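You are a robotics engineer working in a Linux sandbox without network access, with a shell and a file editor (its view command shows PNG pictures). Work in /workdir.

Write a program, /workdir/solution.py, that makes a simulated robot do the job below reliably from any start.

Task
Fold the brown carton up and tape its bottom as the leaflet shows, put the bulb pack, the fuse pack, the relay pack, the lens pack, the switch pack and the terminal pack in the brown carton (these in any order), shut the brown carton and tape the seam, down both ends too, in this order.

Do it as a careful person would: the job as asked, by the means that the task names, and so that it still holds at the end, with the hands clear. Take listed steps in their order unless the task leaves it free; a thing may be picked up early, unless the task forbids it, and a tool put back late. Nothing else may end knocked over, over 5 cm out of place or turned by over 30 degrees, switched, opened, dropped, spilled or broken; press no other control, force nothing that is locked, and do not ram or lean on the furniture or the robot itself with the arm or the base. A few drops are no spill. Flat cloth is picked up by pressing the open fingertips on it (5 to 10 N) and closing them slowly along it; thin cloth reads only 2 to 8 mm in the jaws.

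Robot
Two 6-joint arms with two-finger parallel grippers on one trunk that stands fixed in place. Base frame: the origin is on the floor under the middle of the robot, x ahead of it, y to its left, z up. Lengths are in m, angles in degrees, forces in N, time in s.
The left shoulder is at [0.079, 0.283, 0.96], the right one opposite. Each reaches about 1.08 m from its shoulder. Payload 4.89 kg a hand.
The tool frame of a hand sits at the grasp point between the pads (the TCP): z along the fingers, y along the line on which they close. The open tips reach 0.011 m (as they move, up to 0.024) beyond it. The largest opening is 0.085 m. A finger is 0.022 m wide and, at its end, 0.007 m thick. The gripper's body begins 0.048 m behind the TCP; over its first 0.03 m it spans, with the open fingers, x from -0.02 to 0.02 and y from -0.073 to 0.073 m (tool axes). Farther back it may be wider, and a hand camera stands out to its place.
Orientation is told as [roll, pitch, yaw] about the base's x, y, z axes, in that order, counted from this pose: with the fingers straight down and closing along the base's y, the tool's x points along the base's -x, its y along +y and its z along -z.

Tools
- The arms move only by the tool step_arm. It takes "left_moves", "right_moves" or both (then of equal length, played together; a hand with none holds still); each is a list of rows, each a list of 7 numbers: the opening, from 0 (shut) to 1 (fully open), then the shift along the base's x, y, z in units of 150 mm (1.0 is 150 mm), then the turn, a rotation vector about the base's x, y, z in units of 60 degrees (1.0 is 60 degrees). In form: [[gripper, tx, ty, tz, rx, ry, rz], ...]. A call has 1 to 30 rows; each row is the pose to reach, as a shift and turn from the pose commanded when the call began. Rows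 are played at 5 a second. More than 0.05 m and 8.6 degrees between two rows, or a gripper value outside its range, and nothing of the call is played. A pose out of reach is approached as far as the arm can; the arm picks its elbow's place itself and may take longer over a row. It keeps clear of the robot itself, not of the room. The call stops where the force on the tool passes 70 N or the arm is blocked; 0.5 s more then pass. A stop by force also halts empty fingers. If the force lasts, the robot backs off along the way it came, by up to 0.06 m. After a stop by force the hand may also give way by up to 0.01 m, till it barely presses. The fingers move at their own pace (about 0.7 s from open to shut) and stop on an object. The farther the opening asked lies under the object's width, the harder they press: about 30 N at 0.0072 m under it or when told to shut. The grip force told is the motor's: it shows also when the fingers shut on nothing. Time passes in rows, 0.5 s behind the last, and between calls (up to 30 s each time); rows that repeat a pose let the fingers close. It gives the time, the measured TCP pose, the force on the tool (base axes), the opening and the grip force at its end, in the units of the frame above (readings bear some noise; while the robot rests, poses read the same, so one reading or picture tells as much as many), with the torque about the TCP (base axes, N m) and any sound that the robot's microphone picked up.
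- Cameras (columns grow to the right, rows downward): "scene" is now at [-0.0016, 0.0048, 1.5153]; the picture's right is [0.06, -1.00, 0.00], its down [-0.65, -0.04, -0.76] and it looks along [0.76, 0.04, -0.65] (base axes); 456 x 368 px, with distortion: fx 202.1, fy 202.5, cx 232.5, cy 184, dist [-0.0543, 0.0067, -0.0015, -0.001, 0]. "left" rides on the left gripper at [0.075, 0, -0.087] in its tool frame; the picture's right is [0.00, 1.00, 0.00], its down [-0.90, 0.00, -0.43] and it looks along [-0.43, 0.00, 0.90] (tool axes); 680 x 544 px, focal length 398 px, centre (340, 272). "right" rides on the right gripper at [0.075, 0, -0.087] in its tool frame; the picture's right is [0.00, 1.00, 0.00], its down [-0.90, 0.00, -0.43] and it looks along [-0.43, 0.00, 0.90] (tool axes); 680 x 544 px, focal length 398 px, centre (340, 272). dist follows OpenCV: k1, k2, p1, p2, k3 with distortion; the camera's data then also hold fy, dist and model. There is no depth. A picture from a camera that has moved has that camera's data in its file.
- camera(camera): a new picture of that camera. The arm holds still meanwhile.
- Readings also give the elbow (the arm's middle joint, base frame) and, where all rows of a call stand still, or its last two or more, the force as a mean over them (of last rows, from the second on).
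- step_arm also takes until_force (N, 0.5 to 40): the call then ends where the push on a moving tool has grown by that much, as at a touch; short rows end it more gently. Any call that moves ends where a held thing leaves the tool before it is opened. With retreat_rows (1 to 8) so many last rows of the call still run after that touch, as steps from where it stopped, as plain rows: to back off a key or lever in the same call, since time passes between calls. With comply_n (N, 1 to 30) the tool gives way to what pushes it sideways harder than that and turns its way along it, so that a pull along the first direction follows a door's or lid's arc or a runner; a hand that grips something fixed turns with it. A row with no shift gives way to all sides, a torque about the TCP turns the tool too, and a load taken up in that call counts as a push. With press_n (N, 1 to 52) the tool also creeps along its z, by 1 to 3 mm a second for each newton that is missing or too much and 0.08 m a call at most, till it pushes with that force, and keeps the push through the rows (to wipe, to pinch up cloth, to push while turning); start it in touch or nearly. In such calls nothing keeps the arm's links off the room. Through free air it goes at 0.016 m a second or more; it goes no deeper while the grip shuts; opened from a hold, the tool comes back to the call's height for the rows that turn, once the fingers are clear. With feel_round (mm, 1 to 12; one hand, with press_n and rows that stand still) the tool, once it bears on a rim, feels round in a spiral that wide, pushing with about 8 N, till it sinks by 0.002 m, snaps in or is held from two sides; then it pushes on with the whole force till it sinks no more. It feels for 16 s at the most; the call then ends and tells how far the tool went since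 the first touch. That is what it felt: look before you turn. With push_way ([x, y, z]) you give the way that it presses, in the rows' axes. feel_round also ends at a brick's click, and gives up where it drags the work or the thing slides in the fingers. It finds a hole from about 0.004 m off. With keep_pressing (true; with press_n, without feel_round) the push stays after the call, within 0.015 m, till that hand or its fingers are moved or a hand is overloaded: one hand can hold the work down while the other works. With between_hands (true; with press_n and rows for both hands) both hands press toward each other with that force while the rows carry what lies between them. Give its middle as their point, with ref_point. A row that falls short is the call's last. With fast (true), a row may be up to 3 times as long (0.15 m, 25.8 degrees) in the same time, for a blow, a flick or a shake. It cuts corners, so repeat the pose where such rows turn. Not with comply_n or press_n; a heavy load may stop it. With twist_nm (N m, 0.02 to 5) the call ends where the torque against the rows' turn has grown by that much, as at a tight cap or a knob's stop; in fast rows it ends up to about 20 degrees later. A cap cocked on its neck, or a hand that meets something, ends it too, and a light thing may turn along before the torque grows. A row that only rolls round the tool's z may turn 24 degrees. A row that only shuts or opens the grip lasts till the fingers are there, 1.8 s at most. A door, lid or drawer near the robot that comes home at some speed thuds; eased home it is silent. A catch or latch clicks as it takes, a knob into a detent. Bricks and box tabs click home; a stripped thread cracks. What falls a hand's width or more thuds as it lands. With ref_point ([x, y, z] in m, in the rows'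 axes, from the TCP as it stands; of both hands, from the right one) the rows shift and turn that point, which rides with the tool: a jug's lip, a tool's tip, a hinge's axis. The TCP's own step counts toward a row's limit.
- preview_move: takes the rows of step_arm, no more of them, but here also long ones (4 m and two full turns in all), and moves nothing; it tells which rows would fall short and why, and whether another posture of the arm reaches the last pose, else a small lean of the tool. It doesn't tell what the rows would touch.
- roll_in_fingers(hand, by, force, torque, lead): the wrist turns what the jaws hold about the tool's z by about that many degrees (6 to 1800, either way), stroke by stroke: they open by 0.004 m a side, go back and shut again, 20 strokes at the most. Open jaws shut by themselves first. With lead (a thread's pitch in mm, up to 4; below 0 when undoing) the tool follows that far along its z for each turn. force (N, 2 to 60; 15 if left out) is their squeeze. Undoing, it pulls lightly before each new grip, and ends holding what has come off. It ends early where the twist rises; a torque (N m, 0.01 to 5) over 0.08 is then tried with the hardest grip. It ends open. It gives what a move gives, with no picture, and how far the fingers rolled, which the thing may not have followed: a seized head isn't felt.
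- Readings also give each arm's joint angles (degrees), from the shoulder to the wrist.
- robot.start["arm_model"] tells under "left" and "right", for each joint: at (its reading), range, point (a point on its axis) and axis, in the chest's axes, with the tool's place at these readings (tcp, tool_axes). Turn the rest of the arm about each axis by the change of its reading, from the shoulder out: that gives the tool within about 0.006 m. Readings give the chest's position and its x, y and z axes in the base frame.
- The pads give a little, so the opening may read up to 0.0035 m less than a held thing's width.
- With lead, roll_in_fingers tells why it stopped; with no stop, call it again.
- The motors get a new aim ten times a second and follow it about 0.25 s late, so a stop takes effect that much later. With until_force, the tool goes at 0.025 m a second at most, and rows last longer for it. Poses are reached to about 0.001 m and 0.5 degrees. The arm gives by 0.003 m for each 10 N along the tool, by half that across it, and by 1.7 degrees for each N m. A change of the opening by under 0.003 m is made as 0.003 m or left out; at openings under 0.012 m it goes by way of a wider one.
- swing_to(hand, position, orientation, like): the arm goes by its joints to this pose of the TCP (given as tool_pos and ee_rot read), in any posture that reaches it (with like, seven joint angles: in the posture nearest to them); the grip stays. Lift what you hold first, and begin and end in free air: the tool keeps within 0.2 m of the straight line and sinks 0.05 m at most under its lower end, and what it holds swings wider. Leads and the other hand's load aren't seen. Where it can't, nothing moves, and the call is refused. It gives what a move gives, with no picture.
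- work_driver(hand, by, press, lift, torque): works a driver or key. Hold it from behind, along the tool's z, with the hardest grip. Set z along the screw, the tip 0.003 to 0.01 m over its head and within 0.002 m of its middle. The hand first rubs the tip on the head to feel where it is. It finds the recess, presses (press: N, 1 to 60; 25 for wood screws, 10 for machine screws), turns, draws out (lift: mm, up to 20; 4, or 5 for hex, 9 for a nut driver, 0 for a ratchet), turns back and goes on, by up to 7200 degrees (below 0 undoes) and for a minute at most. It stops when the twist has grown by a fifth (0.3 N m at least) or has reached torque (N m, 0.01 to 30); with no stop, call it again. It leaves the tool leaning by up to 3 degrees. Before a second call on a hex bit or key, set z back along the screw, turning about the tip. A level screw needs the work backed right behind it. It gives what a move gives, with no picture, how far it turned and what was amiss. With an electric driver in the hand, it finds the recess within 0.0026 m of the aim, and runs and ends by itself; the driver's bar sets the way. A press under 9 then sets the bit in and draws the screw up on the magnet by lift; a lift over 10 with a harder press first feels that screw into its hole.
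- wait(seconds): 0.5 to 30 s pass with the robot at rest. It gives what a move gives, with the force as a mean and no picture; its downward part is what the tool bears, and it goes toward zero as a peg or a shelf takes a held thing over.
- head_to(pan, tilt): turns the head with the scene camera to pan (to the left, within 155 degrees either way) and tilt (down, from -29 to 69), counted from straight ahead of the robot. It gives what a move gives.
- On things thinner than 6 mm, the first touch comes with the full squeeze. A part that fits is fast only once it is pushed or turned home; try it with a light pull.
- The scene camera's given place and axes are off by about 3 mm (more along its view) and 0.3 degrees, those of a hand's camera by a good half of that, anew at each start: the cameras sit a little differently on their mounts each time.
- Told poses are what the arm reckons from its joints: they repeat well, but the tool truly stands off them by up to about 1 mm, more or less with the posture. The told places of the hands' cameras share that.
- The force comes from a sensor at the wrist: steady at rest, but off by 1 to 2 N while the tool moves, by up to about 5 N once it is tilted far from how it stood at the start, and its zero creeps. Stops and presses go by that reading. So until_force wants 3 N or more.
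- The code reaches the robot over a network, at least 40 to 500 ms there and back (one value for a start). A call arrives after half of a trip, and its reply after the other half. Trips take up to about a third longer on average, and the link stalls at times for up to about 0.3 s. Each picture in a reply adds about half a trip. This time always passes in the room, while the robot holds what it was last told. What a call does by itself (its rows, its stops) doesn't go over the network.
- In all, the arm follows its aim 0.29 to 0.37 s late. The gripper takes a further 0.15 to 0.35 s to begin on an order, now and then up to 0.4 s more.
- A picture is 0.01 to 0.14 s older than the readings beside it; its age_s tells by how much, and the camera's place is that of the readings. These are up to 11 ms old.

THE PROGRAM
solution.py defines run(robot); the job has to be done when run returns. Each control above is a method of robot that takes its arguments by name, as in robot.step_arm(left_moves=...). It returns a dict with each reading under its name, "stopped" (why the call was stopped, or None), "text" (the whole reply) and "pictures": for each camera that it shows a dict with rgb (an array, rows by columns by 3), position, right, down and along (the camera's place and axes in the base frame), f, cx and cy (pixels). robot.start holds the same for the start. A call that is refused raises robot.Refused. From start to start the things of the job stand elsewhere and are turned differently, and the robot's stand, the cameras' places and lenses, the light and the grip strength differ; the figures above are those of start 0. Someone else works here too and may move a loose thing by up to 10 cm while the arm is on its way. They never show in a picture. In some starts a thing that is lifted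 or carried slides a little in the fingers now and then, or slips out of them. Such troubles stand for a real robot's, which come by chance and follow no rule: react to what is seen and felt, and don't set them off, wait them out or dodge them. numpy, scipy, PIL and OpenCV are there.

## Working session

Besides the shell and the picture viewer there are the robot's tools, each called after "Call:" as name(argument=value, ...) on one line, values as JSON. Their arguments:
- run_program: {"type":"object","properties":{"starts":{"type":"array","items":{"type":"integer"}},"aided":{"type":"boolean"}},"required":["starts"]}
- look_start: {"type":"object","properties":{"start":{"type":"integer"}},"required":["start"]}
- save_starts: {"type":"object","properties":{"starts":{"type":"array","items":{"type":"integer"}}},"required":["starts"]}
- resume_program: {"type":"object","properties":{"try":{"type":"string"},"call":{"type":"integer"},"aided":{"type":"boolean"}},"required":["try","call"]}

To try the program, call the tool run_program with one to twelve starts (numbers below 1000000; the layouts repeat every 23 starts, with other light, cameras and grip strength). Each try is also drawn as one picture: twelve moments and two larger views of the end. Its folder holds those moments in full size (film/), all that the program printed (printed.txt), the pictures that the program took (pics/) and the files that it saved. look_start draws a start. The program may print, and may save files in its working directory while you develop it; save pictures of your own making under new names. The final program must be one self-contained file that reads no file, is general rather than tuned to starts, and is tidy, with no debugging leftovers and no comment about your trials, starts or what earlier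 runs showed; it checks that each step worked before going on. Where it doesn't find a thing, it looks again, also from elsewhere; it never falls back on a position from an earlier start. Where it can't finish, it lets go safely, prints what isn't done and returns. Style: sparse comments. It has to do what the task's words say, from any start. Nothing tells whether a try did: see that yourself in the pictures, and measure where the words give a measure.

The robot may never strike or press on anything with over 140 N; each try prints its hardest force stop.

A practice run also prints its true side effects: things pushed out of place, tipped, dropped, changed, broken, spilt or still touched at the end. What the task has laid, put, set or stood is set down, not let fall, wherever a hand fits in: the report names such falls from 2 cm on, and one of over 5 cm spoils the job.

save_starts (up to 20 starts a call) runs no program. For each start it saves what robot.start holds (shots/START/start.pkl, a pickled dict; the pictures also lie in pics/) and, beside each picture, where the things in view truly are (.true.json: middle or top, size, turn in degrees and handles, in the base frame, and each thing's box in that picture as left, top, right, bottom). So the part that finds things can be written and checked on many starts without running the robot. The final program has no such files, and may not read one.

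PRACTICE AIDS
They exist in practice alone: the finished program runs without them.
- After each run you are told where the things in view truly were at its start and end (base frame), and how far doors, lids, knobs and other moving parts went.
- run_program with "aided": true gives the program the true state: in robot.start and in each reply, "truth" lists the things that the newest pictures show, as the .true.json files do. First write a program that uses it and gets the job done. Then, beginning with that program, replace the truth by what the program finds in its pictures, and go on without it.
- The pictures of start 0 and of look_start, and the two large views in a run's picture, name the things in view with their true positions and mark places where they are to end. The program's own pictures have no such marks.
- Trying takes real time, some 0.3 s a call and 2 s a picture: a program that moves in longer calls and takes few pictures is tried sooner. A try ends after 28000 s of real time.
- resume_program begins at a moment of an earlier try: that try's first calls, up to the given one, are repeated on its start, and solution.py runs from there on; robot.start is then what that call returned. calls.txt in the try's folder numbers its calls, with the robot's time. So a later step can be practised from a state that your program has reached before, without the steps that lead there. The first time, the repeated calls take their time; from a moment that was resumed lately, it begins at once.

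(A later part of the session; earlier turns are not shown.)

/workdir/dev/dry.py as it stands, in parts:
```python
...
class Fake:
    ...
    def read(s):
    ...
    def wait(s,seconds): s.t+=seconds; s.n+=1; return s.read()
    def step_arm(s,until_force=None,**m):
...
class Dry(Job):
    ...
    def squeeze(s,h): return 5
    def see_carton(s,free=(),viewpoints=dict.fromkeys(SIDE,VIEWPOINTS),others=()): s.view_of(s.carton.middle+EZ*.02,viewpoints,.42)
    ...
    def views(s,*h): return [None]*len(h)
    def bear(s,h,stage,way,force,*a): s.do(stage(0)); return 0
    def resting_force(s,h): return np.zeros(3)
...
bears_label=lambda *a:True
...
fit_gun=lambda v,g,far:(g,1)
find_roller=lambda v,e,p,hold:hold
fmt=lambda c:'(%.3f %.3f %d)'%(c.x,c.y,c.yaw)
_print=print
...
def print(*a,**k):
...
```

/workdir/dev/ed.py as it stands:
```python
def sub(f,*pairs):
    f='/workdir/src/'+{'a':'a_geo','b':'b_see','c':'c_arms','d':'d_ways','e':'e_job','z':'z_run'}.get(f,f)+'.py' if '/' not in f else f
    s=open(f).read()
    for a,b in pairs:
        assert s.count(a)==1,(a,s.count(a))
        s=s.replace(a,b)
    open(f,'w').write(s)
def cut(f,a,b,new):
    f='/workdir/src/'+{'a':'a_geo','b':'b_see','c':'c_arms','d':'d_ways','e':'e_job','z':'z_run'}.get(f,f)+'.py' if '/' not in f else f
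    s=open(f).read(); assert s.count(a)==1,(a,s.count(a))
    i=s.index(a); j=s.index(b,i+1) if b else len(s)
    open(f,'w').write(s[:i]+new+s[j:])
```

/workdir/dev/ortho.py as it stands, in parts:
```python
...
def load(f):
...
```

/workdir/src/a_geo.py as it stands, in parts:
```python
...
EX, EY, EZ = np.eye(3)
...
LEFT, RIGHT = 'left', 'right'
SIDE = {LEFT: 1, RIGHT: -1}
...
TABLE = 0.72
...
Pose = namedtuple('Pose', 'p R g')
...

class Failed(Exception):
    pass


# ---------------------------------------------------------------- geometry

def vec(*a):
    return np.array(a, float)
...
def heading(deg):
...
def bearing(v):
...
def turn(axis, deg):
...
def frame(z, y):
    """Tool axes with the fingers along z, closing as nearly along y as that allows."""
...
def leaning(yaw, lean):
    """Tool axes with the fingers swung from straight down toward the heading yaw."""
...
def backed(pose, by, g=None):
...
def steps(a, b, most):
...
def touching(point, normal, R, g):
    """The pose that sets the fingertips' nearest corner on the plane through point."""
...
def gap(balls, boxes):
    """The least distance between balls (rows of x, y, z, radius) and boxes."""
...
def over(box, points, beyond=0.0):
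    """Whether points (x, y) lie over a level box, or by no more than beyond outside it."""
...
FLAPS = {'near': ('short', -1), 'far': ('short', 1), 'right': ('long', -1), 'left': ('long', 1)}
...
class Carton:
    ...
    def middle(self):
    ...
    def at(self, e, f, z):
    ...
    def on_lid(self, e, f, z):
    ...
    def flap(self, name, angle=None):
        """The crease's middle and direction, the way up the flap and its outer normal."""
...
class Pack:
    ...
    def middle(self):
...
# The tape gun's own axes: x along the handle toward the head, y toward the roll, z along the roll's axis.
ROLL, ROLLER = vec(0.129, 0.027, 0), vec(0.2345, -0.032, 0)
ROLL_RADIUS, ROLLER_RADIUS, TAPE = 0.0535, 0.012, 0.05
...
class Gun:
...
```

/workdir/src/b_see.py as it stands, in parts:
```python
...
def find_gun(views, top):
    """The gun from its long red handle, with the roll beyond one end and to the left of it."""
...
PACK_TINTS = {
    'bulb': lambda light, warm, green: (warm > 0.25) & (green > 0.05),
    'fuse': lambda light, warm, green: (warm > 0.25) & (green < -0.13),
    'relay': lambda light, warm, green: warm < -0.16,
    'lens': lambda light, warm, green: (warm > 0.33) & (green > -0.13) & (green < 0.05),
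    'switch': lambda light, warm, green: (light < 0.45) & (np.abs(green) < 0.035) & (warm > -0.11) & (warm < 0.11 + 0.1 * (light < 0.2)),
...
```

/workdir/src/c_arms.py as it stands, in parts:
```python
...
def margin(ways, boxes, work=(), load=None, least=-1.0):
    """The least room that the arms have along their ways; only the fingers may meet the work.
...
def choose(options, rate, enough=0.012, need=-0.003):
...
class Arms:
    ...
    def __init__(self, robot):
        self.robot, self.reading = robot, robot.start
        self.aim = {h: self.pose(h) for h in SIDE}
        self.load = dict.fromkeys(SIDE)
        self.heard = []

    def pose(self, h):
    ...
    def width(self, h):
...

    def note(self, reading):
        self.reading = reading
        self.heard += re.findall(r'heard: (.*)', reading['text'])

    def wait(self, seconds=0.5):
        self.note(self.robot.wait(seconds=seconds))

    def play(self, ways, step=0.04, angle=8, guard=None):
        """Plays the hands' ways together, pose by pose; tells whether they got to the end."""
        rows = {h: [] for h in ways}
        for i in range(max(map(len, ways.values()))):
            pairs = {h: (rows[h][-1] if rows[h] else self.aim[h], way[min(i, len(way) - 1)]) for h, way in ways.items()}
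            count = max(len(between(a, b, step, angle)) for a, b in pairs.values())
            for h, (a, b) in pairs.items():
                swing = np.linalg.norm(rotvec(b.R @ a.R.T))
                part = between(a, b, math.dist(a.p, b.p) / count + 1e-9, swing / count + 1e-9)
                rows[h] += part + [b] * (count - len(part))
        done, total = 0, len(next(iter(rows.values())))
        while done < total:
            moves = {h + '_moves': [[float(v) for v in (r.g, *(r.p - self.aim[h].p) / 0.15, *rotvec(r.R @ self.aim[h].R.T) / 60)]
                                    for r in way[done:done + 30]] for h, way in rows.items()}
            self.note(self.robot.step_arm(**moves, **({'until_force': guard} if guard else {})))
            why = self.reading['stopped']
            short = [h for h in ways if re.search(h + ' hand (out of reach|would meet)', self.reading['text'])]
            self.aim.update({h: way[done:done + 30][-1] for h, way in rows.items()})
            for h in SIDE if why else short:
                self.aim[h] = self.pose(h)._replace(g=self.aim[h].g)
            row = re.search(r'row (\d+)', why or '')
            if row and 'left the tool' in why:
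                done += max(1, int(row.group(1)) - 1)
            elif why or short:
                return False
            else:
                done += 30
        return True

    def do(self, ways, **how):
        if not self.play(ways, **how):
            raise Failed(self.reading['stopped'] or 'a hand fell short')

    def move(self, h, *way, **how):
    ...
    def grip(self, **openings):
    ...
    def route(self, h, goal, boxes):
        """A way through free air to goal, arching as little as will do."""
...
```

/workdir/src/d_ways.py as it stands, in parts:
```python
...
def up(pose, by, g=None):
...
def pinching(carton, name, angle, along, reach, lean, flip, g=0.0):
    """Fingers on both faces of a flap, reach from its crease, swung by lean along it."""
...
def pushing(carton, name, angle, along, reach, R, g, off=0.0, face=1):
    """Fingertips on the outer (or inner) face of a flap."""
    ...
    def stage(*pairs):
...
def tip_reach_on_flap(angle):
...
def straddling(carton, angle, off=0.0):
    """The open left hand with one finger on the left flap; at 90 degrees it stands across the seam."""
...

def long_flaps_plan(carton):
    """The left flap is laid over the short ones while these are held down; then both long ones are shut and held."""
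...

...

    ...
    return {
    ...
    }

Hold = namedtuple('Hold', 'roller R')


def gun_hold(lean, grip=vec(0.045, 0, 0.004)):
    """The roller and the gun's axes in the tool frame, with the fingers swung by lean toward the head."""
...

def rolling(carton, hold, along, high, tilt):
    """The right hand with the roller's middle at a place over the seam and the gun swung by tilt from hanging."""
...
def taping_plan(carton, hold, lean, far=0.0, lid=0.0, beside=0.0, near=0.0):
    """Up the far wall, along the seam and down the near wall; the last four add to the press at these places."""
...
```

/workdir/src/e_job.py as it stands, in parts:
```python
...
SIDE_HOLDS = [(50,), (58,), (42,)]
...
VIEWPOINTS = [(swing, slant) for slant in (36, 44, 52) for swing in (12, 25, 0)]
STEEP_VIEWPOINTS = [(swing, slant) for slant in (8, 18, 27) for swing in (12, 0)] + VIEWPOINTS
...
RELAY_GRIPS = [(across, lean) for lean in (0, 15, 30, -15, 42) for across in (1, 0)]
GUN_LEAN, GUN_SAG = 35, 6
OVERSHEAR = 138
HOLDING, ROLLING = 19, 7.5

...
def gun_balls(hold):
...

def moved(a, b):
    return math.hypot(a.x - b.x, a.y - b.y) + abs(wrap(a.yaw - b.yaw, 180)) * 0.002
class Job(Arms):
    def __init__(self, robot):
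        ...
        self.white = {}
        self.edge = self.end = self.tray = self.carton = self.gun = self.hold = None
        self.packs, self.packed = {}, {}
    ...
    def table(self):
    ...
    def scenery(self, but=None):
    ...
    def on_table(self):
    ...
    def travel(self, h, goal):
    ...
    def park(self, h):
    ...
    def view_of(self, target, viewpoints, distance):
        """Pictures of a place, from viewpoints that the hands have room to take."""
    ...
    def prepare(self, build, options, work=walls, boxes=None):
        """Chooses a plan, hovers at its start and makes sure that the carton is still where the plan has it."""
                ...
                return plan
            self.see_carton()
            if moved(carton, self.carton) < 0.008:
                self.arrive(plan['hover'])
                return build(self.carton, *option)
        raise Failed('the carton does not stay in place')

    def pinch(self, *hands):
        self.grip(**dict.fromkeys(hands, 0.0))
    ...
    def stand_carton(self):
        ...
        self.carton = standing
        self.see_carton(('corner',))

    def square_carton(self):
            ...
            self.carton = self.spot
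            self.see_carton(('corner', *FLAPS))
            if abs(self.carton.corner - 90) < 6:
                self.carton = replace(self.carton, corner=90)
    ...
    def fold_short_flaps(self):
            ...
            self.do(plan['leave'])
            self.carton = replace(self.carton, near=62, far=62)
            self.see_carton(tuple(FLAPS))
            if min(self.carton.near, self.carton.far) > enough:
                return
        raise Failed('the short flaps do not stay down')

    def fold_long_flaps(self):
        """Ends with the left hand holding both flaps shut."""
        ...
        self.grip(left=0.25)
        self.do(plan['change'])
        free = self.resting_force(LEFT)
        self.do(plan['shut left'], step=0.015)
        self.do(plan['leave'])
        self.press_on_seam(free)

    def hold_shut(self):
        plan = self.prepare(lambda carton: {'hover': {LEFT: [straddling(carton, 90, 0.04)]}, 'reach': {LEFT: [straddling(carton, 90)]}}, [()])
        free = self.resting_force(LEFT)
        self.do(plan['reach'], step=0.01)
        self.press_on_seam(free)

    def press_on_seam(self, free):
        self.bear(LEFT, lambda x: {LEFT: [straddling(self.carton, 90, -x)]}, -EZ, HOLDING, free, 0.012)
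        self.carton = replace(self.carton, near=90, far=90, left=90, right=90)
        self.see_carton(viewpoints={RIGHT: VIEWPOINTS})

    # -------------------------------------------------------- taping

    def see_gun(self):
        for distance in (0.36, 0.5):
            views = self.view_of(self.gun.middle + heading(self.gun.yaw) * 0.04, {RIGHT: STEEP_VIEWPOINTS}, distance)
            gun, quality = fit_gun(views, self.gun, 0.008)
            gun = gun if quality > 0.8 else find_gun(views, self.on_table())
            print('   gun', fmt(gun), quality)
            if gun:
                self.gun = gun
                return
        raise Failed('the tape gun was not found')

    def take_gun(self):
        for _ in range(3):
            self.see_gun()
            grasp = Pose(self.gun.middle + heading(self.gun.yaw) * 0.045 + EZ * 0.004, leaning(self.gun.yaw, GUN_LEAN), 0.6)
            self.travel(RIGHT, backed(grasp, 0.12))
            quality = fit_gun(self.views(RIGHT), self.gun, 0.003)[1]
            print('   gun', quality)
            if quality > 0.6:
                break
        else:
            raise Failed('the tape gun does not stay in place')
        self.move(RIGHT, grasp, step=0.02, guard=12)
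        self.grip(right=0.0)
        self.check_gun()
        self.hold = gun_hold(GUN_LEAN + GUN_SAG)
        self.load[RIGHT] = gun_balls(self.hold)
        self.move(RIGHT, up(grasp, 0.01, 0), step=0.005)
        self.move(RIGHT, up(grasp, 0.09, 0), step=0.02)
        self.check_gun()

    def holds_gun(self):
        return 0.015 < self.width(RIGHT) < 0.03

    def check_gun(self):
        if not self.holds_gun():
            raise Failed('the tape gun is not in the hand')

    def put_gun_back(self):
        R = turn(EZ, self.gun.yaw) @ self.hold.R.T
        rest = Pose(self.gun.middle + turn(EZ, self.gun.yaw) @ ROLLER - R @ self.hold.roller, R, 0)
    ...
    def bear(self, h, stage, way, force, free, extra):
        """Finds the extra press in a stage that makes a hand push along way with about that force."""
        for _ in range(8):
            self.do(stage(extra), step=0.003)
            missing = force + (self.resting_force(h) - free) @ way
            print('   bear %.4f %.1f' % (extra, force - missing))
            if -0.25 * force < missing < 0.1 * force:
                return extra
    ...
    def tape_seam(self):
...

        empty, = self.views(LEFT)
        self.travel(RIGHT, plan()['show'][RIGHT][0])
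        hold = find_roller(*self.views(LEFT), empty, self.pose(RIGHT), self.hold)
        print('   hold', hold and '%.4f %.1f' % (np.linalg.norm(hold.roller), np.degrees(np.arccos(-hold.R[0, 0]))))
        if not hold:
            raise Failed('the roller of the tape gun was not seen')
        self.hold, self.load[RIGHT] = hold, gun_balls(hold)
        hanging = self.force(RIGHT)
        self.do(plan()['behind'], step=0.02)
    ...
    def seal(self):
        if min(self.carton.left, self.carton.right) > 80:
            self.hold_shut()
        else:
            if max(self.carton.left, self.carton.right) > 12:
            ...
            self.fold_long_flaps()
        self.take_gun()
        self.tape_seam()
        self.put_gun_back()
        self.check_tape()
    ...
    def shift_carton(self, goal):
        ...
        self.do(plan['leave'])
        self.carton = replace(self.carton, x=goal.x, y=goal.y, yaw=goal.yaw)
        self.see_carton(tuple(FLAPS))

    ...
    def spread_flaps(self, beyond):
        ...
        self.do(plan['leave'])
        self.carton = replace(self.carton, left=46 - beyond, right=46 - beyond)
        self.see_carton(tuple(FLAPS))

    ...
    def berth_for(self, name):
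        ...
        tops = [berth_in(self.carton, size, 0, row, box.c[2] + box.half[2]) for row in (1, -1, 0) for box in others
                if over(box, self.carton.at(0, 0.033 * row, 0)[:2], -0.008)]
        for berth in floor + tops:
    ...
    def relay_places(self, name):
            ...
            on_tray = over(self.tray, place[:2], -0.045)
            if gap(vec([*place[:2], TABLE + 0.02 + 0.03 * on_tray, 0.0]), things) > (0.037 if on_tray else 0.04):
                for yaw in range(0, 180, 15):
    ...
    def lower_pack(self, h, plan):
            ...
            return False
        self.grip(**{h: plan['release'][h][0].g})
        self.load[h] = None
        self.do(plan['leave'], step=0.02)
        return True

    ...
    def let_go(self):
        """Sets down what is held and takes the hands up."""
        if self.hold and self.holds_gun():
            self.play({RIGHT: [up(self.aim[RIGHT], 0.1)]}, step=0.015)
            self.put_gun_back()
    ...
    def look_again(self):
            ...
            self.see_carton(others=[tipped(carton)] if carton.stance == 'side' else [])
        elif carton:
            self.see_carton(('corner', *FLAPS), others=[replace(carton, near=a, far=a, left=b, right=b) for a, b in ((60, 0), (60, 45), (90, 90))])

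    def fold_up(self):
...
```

View /tmp/m.png

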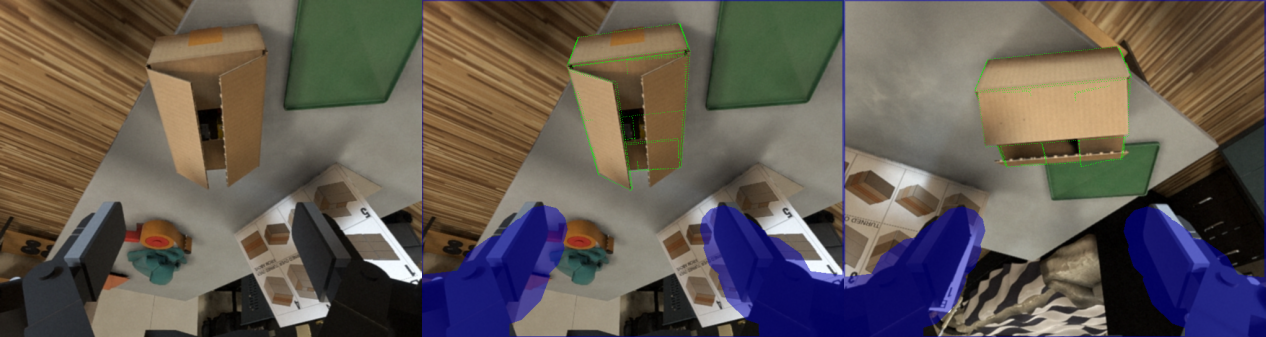

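```bash
cd /workdir && cat > /tmp/p1.py <<'EOF'
exec(open('/workdir/dev/ed.py').read())
sub('a',("""class Failed(Exception):
    pass
""","""class Failed(Exception):
    pass


class Slipped(Failed):
    pass
"""))
sub('c',("""            for h in SIDE if why else short:
                self.aim[h] = self.pose(h)._replace(g=self.aim[h].g)
""","""            for h in SIDE if why else short:
                self.aim[h] = self.pose(h)._replace(g=self.aim[h].g)
            self.check_loads()
"""),
("""    def do(self, ways, **how):""","""    def check_loads(self):
        for h in SIDE:
            if self.load[h] is not None and (self.squeeze(h) < 0.8 or self.width(h) < 0.015):
                self.load[h] = None
                raise Slipped('a thing has slipped out of the %s hand' % h)

    def do(self, ways, **how):"""),
("""        self.load = dict.fromkeys(SIDE)
        self.heard = []
""","""        self.load = dict.fromkeys(SIDE)
"""),
("""    def note(self, reading):
        self.reading = reading
        self.heard += re.findall(r'heard: (.*)', reading['text'])

""",""),
("self.note(self.robot.wait(seconds=seconds))","self.reading = self.robot.wait(seconds=seconds)"),
("self.note(self.robot.step_arm(**moves, **({'until_force': guard} if guard else {})))","self.reading = self.robot.step_arm(**moves, **({'until_force': guard} if guard else {}))"))

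cut('d',"def long_flaps_plan(carton):","Hold = namedtuple",'''def closing(carton, angle, off=0.0):
    """The shut right hand on the outside of the right flap."""
    return pushing(carton, 'right', angle, 0.05, tip_reach_on_flap(angle), leaning(carton.yaw + 90, 25), 0, off)


def long_flaps_plan(carton):
    """The left flap is laid over the short ones while these are held down; then both long ones are shut and held."""
    def pinch(angle, g=0.0):
        return pinching(carton, 'left', angle, -0.078, 0.046, 60, 1, g)

    press = touching(carton.on_lid(0, -0.022, -0.0096), EZ, leaning(carton.yaw + 90, 10), 1)
    return {
        'hover': {LEFT: [backed(pinch(carton.left, 0.4), 0.06)], RIGHT: [up(press, 0.11)]},
        'reach': {LEFT: [pinch(carton.left, 0.4)]},
        'press': {RIGHT: [up(press, 0.045), press]},
        'lay': {LEFT: [pinch(a) for a in steps(carton.left, 60, 8)]},
        'cross': {RIGHT: [up(press, 0.11), up(closing(carton, carton.right, 0.018), 0.06), closing(carton, carton.right, 0.018)]},
        'shut right': {RIGHT: [closing(carton, a) for a in (carton.right, *steps(carton.right, 96, 8))]},
        'ease': {LEFT: [pinch(a) for a in (50, 42, 35)]},
        'change': {LEFT: [backed(pinch(35, 0.25), 0.07), up(backed(pinch(35, 0.25), 0.06), 0.05),
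                          up(straddling(carton, 28, 0.015), 0.05), straddling(carton, 28, 0.015)]},
        'shut left': {LEFT: [straddling(carton, a) for a in steps(20, 90, 8)] + [up(straddling(carton, 90), -0.009)]},
        'leave': {RIGHT: [up(closing(carton, 96), 0.08)]},
    }


def shutting_plan(carton):
    """For long flaps that already lie over the short ones."""
    plan = long_flaps_plan(replace(carton, right=25))
    return {'hover': {LEFT: plan['change'][LEFT][-2:-1], RIGHT: plan['cross'][RIGHT][-2:-1]},
            'reach': {LEFT: plan['change'][LEFT][-1:], RIGHT: plan['cross'][RIGHT][-1:]},
            **{stage: plan[stage] for stage in ('shut right', 'shut left', 'leave')}}


''')
cut('d',"def gun_hold(","def rolling(",'''def on_handle(gun, lean, half_turns):
    """The fingers on the front of the gun's handle, swung by lean toward its head."""
    return Pose(gun.middle + turn(EZ, gun.yaw) @ HANDLE, leaning(gun.yaw, lean) @ turn(EZ, 180 * half_turns), 0.6)


def gun_hold(lean, half_turns=0):
    """The roller and the gun's axes in the tool frame."""
    R = on_handle(Gun(0, 0, 0), lean, half_turns).R.T
    return Hold(R @ (ROLLER - HANDLE), R)


''')
sub('a',("ROLL, ROLLER = vec(0.129, 0.027, 0), vec(0.2345, -0.032, 0)","HANDLE, ROLL, ROLLER = vec(0.045, 0, 0.004), vec(0.129, 0.027, 0), vec(0.2345, -0.032, 0)"))

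sub('e',("GUN_LEAN, GUN_SAG = 35, 6\n","GUN_LEAN, GUN_SAG = 35, 6\nGUN_GRIPS = [(GUN_LEAN, 0)] + [(lean, half) for lean in (15, 0, -20) for half in (0, 1)]\n"),
("self.edge = self.end = self.tray = self.carton = self.gun = self.hold = None","self.edge = self.end = self.tray = self.carton = self.gun = self.gun_place = self.hold = None"),
("            self.see_carton(('corner', *FLAPS))\n            if abs","            self.see_carton(('corner',))\n            if abs"),
("""            self.carton = replace(self.carton, near=62, far=62)
            self.see_carton(tuple(FLAPS))""","""            self.carton = replace(self.carton, near=62, far=62)
            self.see_carton(('near', 'far'))"""),
("""        self.carton = replace(self.carton, x=goal.x, y=goal.y, yaw=goal.yaw)
        self.see_carton(tuple(FLAPS))""","""        self.carton = replace(self.carton, x=goal.x, y=goal.y, yaw=goal.yaw)
        self.see_carton()"""),
("""        self.carton = replace(self.carton, left=46 - beyond, right=46 - beyond)
        self.see_carton(tuple(FLAPS))""","""        self.carton = replace(self.carton, left=46 - beyond, right=46 - beyond)
        self.see_carton(('left', 'right'))"""),
("""            if gap(vec([*place[:2], TABLE + 0.02 + 0.03 * on_tray, 0.0]), things) > (0.037 if on_tray else 0.04):""",
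"""            clear = gap(vec([*place[:2], TABLE + 0.02 + 0.03 * on_tray, 0.0]), things) > (0.037 if on_tray else 0.04)
            if clear and not over(self.carton.inside, place[:2]):"""),
("""                if over(box, self.carton.at(0, 0.033 * row, 0)[:2], -0.008)]""","""                if box.c[2] < TABLE + 0.04 and over(box, self.carton.at(0, 0.033 * row, 0)[:2], -0.008)]"""),
("""        self.grip(**{h: plan['release'][h][0].g})
        self.load[h] = None
""","""        self.load[h] = None
        self.grip(**{h: plan['release'][h][0].g})
"""),
("""        self.see_carton(tuple(FLAPS))
        self.park(LEFT)
        view, = self.view_of(self.carton.middle, {RIGHT: STEEP_VIEWPOINTS}, 0.3)
        missing = [name for name in PACK_TINTS if name not in self.packs
                   and not (name in self.packed and bears_label(view, name, self.packed[name], self.carton.boxes()))]
""","""        self.see_carton()
        self.park(LEFT)
        view, = self.view_of(self.carton.middle, {RIGHT: STEEP_VIEWPOINTS}, 0.3)
        there = [name for name, pack in self.packed.items() if bears_label(view, name, pack, self.carton.boxes())]
        there += [name for name, pack in self.packed.items() if any(lies_on(self.packed[upper], pack) for upper in there)]
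        missing = [name for name in PACK_TINTS if name not in self.packs and name not in there]
"""),
("""def moved(a, b):""","""def lies_on(upper, lower):
    return upper.floor > lower.floor + 0.02 and over(lower.boxes()[0], upper.middle[:2], 0.015)


def moved(a, b):"""))

cut('e',"        self.do(plan['change'])\n        free = self.resting_force(LEFT)","    # -------------------------------------------------------- taping",'''        self.do(plan['change'])
        self.hold_shut(plan)

    def shut_again(self):
        plan = self.prepare(shutting_plan, [()])
        self.do(plan['reach'], step=0.02, guard=12)
        self.do(plan['shut right'], step=0.02, guard=25)
        self.hold_shut(plan)

    def hold_shut(self, plan):
        self.carton = replace(self.carton, near=90, far=90, left=90, right=90)
        free = self.resting_force(LEFT)
        self.do(plan['shut left'], step=0.015)
        self.do(plan['leave'])
        self.bear(LEFT, lambda x: {LEFT: [straddling(self.carton, 90, -x)]}, -EZ, HOLDING, free, 0.012)
        self.see_carton(viewpoints={RIGHT: VIEWPOINTS})

''')
cut('e',"    def see_gun(self):","    def bear(",'''    def see_gun(self):
        places = [self.gun.middle + heading(self.gun.yaw) * 0.04] * 2 + [(self.gun.middle + self.carton.middle) / 2, vec(self.edge + 0.15, -0.6, TABLE)]
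        for place, distance in zip(places, (0.36, 0.5, 0.5, 0.55)):
            views = self.view_of(place, {RIGHT: STEEP_VIEWPOINTS}, distance)
            gun, quality = fit_gun(views, self.gun, 0.008)
            gun = gun if quality > 0.8 else find_gun(views, self.on_table())
            print('   gun', fmt(gun), quality)
            if gun:
                self.gun = gun
                return
        raise Failed('the tape gun was not found')

    def take_gun(self):
        """Lifts the gun; tells whether that is with the grip for taping, which a fallen gun may not allow."""
        boxes = [self.table(), self.tray] + self.carton.boxes()

        def rate(grip, least):
            grasps = [on_handle(gun, *grip) for gun in (self.gun, self.gun_place or self.gun)]
            return min(margin({RIGHT: [backed(grasp, 0.12), grasp, up(grasp, 0.09)]}, boxes, least=least) for grasp in grasps)

        for _ in range(3):
            self.see_gun()
            lean, half_turns = choose(GUN_GRIPS, rate, 0.001)
            grasp = on_handle(self.gun, lean, half_turns)
            self.travel(RIGHT, backed(grasp, 0.12))
            quality = fit_gun(self.views(RIGHT), self.gun, 0.003)[1]
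            print('   gun', quality, lean, half_turns)
            if quality > 0.6:
                break
        else:
            raise Failed('the tape gun does not stay in place')
        self.move(RIGHT, grasp, step=0.02, guard=12)
        self.grip(right=0.0)
        if not 0.015 < self.width(RIGHT) < 0.03:
            raise Failed('the handle of the tape gun is not in the fingers')
        self.gun_place = self.gun_place or self.gun
        self.hold = gun_hold(lean + GUN_SAG, half_turns)
        self.load[RIGHT] = gun_balls(self.hold)
        self.move(RIGHT, up(grasp, 0.01, 0), step=0.005)
        self.move(RIGHT, up(grasp, 0.09, 0), step=0.02)
        return (lean, half_turns) == GUN_GRIPS[0]

    def put_gun_down(self):
        R = turn(EZ, self.gun_place.yaw) @ self.hold.R.T
        rest = Pose(self.gun_place.middle + turn(EZ, self.gun_place.yaw) @ ROLLER - R @ self.hold.roller, R, 0)
        self.travel(RIGHT, up(rest, 0.08))
        self.move(RIGHT, up(rest, 0.02), step=0.02)
        self.move(RIGHT, rest, step=0.004)
        self.gun, self.hold, self.load[RIGHT] = self.gun_place, None, None
        self.grip(right=0.6)
        self.move(RIGHT, backed(rest, 0.11, 0.6))

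    def check_loads(self):
        try:
            super().check_loads()
        except Slipped:
            if self.hold:
                hand = self.pose(RIGHT)
                self.gun, self.hold = Gun(*hand.p[:2], bearing(hand.R @ self.hold.R[:, 0])), None
            raise

    def fetch_gun(self):
        """Brings the gun to the far end of the seam, and measures how it lies in the fingers."""
        for _ in range(5):
            with contextlib.suppress(Slipped):
                if not self.take_gun():
                    self.put_gun_down()
                    continue
                empty, = self.views(LEFT)
                self.travel(RIGHT, taping_plan(self.carton, self.hold, *SIDE_HOLDS[0])['show'][RIGHT][0])
                hold = find_roller(*self.views(LEFT), empty, self.pose(RIGHT), self.hold)
                print('   hold', hold and '%.4f %.1f' % (np.linalg.norm(hold.roller), np.degrees(np.arccos(-hold.R[0, 0]))))
                if hold:
                    self.hold, self.load[RIGHT] = hold, gun_balls(hold)
                    return
                self.put_gun_down()
        raise Failed('the tape gun does not get to the carton')

    def put_gun_back(self):
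        for _ in range(4):
            with contextlib.suppress(Slipped):
                if not self.hold:
                    self.take_gun()
                self.put_gun_down()
                return
        raise Failed('the tape gun does not get back to its place')

''')
sub('e',("""        for _ in range(8):
            self.do(stage(extra), step=0.003)""","""        for tolerance in (0.1, 0.1, 0.1, 0.15, 0.2, 0.3, 0.35, 0.35):
            self.do(stage(extra), step=0.003)"""),
("missing < 0.1 * force:","missing < tolerance * force:"),
("""        empty, = self.views(LEFT)
        self.travel(RIGHT, plan()['show'][RIGHT][0])
        hold = find_roller(*self.views(LEFT), empty, self.pose(RIGHT), self.hold)
        print('   hold', hold and '%.4f %.1f' % (np.linalg.norm(hold.roller), np.degrees(np.arccos(-hold.R[0, 0]))))
        if not hold:
            raise Failed('the roller of the tape gun was not seen')
        self.hold, self.load[RIGHT] = hold, gun_balls(hold)
        hanging""","""        hanging"""),
("""        if min(self.carton.left, self.carton.right) > 80:
            self.hold_shut()
""","""        if self.carton.right > 35:
            self.shut_again()
"""),
("""        self.take_gun()
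        self.tape_seam()
""","""        self.fetch_gun()
        self.tape_seam()
"""),
("        if self.hold and self.holds_gun():\n","        if self.hold:\n"),
("""            self.see_carton(('corner', *FLAPS), others=[replace(carton, near=a, far=a, left=b, right=b) for a, b in ((60, 0), (60, 45), (90, 90))])
""","""            self.see_carton(('corner', *FLAPS), others=[replace(carton, near=60, far=60)])
"""),
("""        elif carton:
""","""        elif carton and carton.right > 35:
            self.carton = replace(carton, left=52, right=52)
            self.see_carton(others=[replace(carton, left=90, right=90)])
        elif carton:
"""))
EOF
python3 /tmp/p1.py && echo "stand_carton square_carton fold_short_flaps fold_long_flaps shut_again take_gun tape_seam put_gun_down tip_carton open_wide pack_up move_pack let_go" > dev/trace.txt && dev/build work && cat dev/dry.py | head -60
```

```text
2146 lines
exec(open('/workdir/dev/worlds.py').read().split("if __name__")[0])
import pickle, traceback
EDGE={0:.676,2:.676,6:.676,9:.676,11:.584,12:.584,13:.63,16:.676,17:.676,1:.584,5:.584,7:.676,8:.63,10:.63,14:.676,15:.584,19:.63}
class Fake:
    Refused=type('Refused',(Exception,),{})
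    def __init__(s):
        s.p={LEFT:Pose(vec(.7064,.3743,1.0026),DOWN,1),RIGHT:Pose(vec(.58,-.208,.968),DOWN,1)}; s.t=0; s.n=0; s.start=s.read(); s.bad=[]
    def read(s):
        r=dict(stopped=None,text='',clock=s.t)
        for h,p in s.p.items():
            q=joints(h,p)
            r.update({h+'_tool_pos':p.p,h+'_ee_rot':Rotation.from_matrix(p.R@DOWN.T).as_euler('xyz',degrees=True),h+'_gripper_width':p.g*SPAN,h+'_force':[0,0,0],h+'_joint angles':np.insert(q,2,0)})
        return r
    def wait(s,seconds): s.t+=seconds; s.n+=1; return s.read()
    def step_arm(s,until_force=None,**m):
        s.n+=1
        for k,rows in m.items():
            h=k[:-6]; a=b=s.p[h]; assert 1<=len(rows)<=30
            for r in rows:
                c=Pose(a.p+vec(*r[1:4])*.15,Rotation.from_rotvec(np.radians(vec(*r[4:])*60)).as_matrix()@a.R,r[0])
                assert math.dist(b.p,c.p)<=.05 and np.linalg.norm(rotvec(c.R@b.R.T))<=8.6 and 0<=r[0]<=1,(r,)
                q=joints(h,c); q0=joints(h,b)
                if q is None or freedom(q)<-0.031 or (q<LIMITS[:,0]).any() or (q>LIMITS[:,1]).any() or abs(q-q0).max()>100: raise Failed('FAKE reach %s %s %s'%(h,c.p,q))
                b=c
            s.p[h]=b
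        s.t+=len(rows)*.2+.5
        return s.read()
class Dry(Job):
    def check_pinch(s,*h): pass
    def check_gun(s): pass
    def clasp(s,h,w): s.grip(**{h:w/SPAN}); return True
    def squeeze(s,h): return 5
    def see_carton(s,free=(),viewpoints=dict.fromkeys(SIDE,VIEWPOINTS),others=()): s.view_of(s.carton.middle+EZ*.02,viewpoints,.42)
    def stays(s,h): return True
    def pack_stays(s,name,h): return True
    def seek_packs(s,names,place): s.park(RIGHT); s.view_of(place,{LEFT:STEEP_VIEWPOINTS},.3); s.packs=dict(s.true_packs)
    def tip_carton(s): s.k=0; Job.tip_carton(s)
    def views(s,*h): return [None]*len(h)
    def bear(s,h,stage,way,force,*a): s.do(stage(0)); return 0
    def resting_force(s,h): return np.zeros(3)
    def force(s,h):
        s.k=getattr(s,'k',0)+1
        return -SIDE[h]*s.carton.e*10*((s.k-1)//2%2)
bears_label=lambda *a:True
tape_share=lambda *a:1
fit_gun=lambda v,g,far:(g,1)
find_roller=lambda v,e,p,hold:hold
fmt=lambda c:'(%.3f %.3f %d)'%(c.x,c.y,c.yaw)
_print=print
VERB=len(sys.argv)>3
def print(*a,**k):
    if VERB or not str(a[0]).startswith('   '): _print(*a,**k)
def setup(n):
    if n==17:
        W=pickle.load(open('/workdir/dev/worlds.pkl','rb'))[17]; tray=Box(*W[2]); flat=Carton(.85,-.31,-90,'flat'); gun=Gun(*W[4]); packs=world(16)[3]
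        packs={k:replace(p,x=p.x+.012,y=p.y+.022) for k,p in packs.items()}
    else: flat,tray,gun,packs=world(n)
    j=Dry(Fake()); j.edge=EDGE[n]; j.end=tray.c[1]+.165; j.tray=tray; j.carton=flat
    j.gun=gun or Gun(j.edge+.115,flat.y-.3-.08*(n==13),10); j.true_packs=packs
    return j
```

```bash
cd /workdir && sed -i 's/    def check_gun(s): pass/    def check_loads(s): pass\n    def width(s,h): return .022 if s.aim[h].g==0 and h==RIGHT and not s.packs else Job.width(s,h)/; ' dev/dry.py && sed -i 's/def width(s,h): return .022 if s.aim\[h\].g==0/def width(s,h): return .022 if hasattr(s,"aim") and s.aim[h].g==0/' dev/dry.py && dev/build >/dev/null && timeout 550 python3 dev/dry.py stand_carton,square_carton,seal,shut_again,turn_over,open_wide,seal,shut_again,withdraw 5,2 2>&1 | tail -8
cat > dev/e32.py <<'EOF'
def script(job):
    job.fold_up(); job.fold_short_flaps(); job.fold_long_flaps()
    seed = int(abs(job.carton.y) * 1e5) % 5
    for i in range(3):
        share = (0.35, 0.5, 0.65, 0.8, 1.0)[(seed + i * 2) % 5]
        try:
            while not job.take_gun(): job.put_gun_down()
            way = job.route(RIGHT, taping_plan(job.carton, job.hold, 50)['show'][RIGHT][0], job.scenery() + job.carton.boxes())
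            k = int(len(way) * share)
            job.move(RIGHT, *way[:k - 3], *[p._replace(g=0.3) for p in way[k - 3:k]])
            job.grip(right=0.35)
        except Slipped:
            p = job.pose(RIGHT)
            _print('drop', share, np.round(p.p, 2), '#%d' % job.robot.n, end=' ')
        try:
            job.see_gun()
        finally:
            t = job.robot.truth.get('red tape gun')
            _print(fmt(job.gun), t and (t['centre'], t['size'], t.get('yaw')), '#%d' % job.robot.n)
    job.put_gun_back()
EOF
dev/build dev/e32.py
```

```text
5 ok open(0.10 -0.20 -48) seal(0.10 -0.20 -48) shut(0.10 -0.20 -48) with(0.10 -0.20 -48) t591 calls 202 cpu 3
2 ok open(0.10 -0.28 -48) seal(0.10 -0.28 -48) shut(0.10 -0.28 -48) with(0.10 -0.28 -48) t636 calls 212 cpu 5
2164 lines
```

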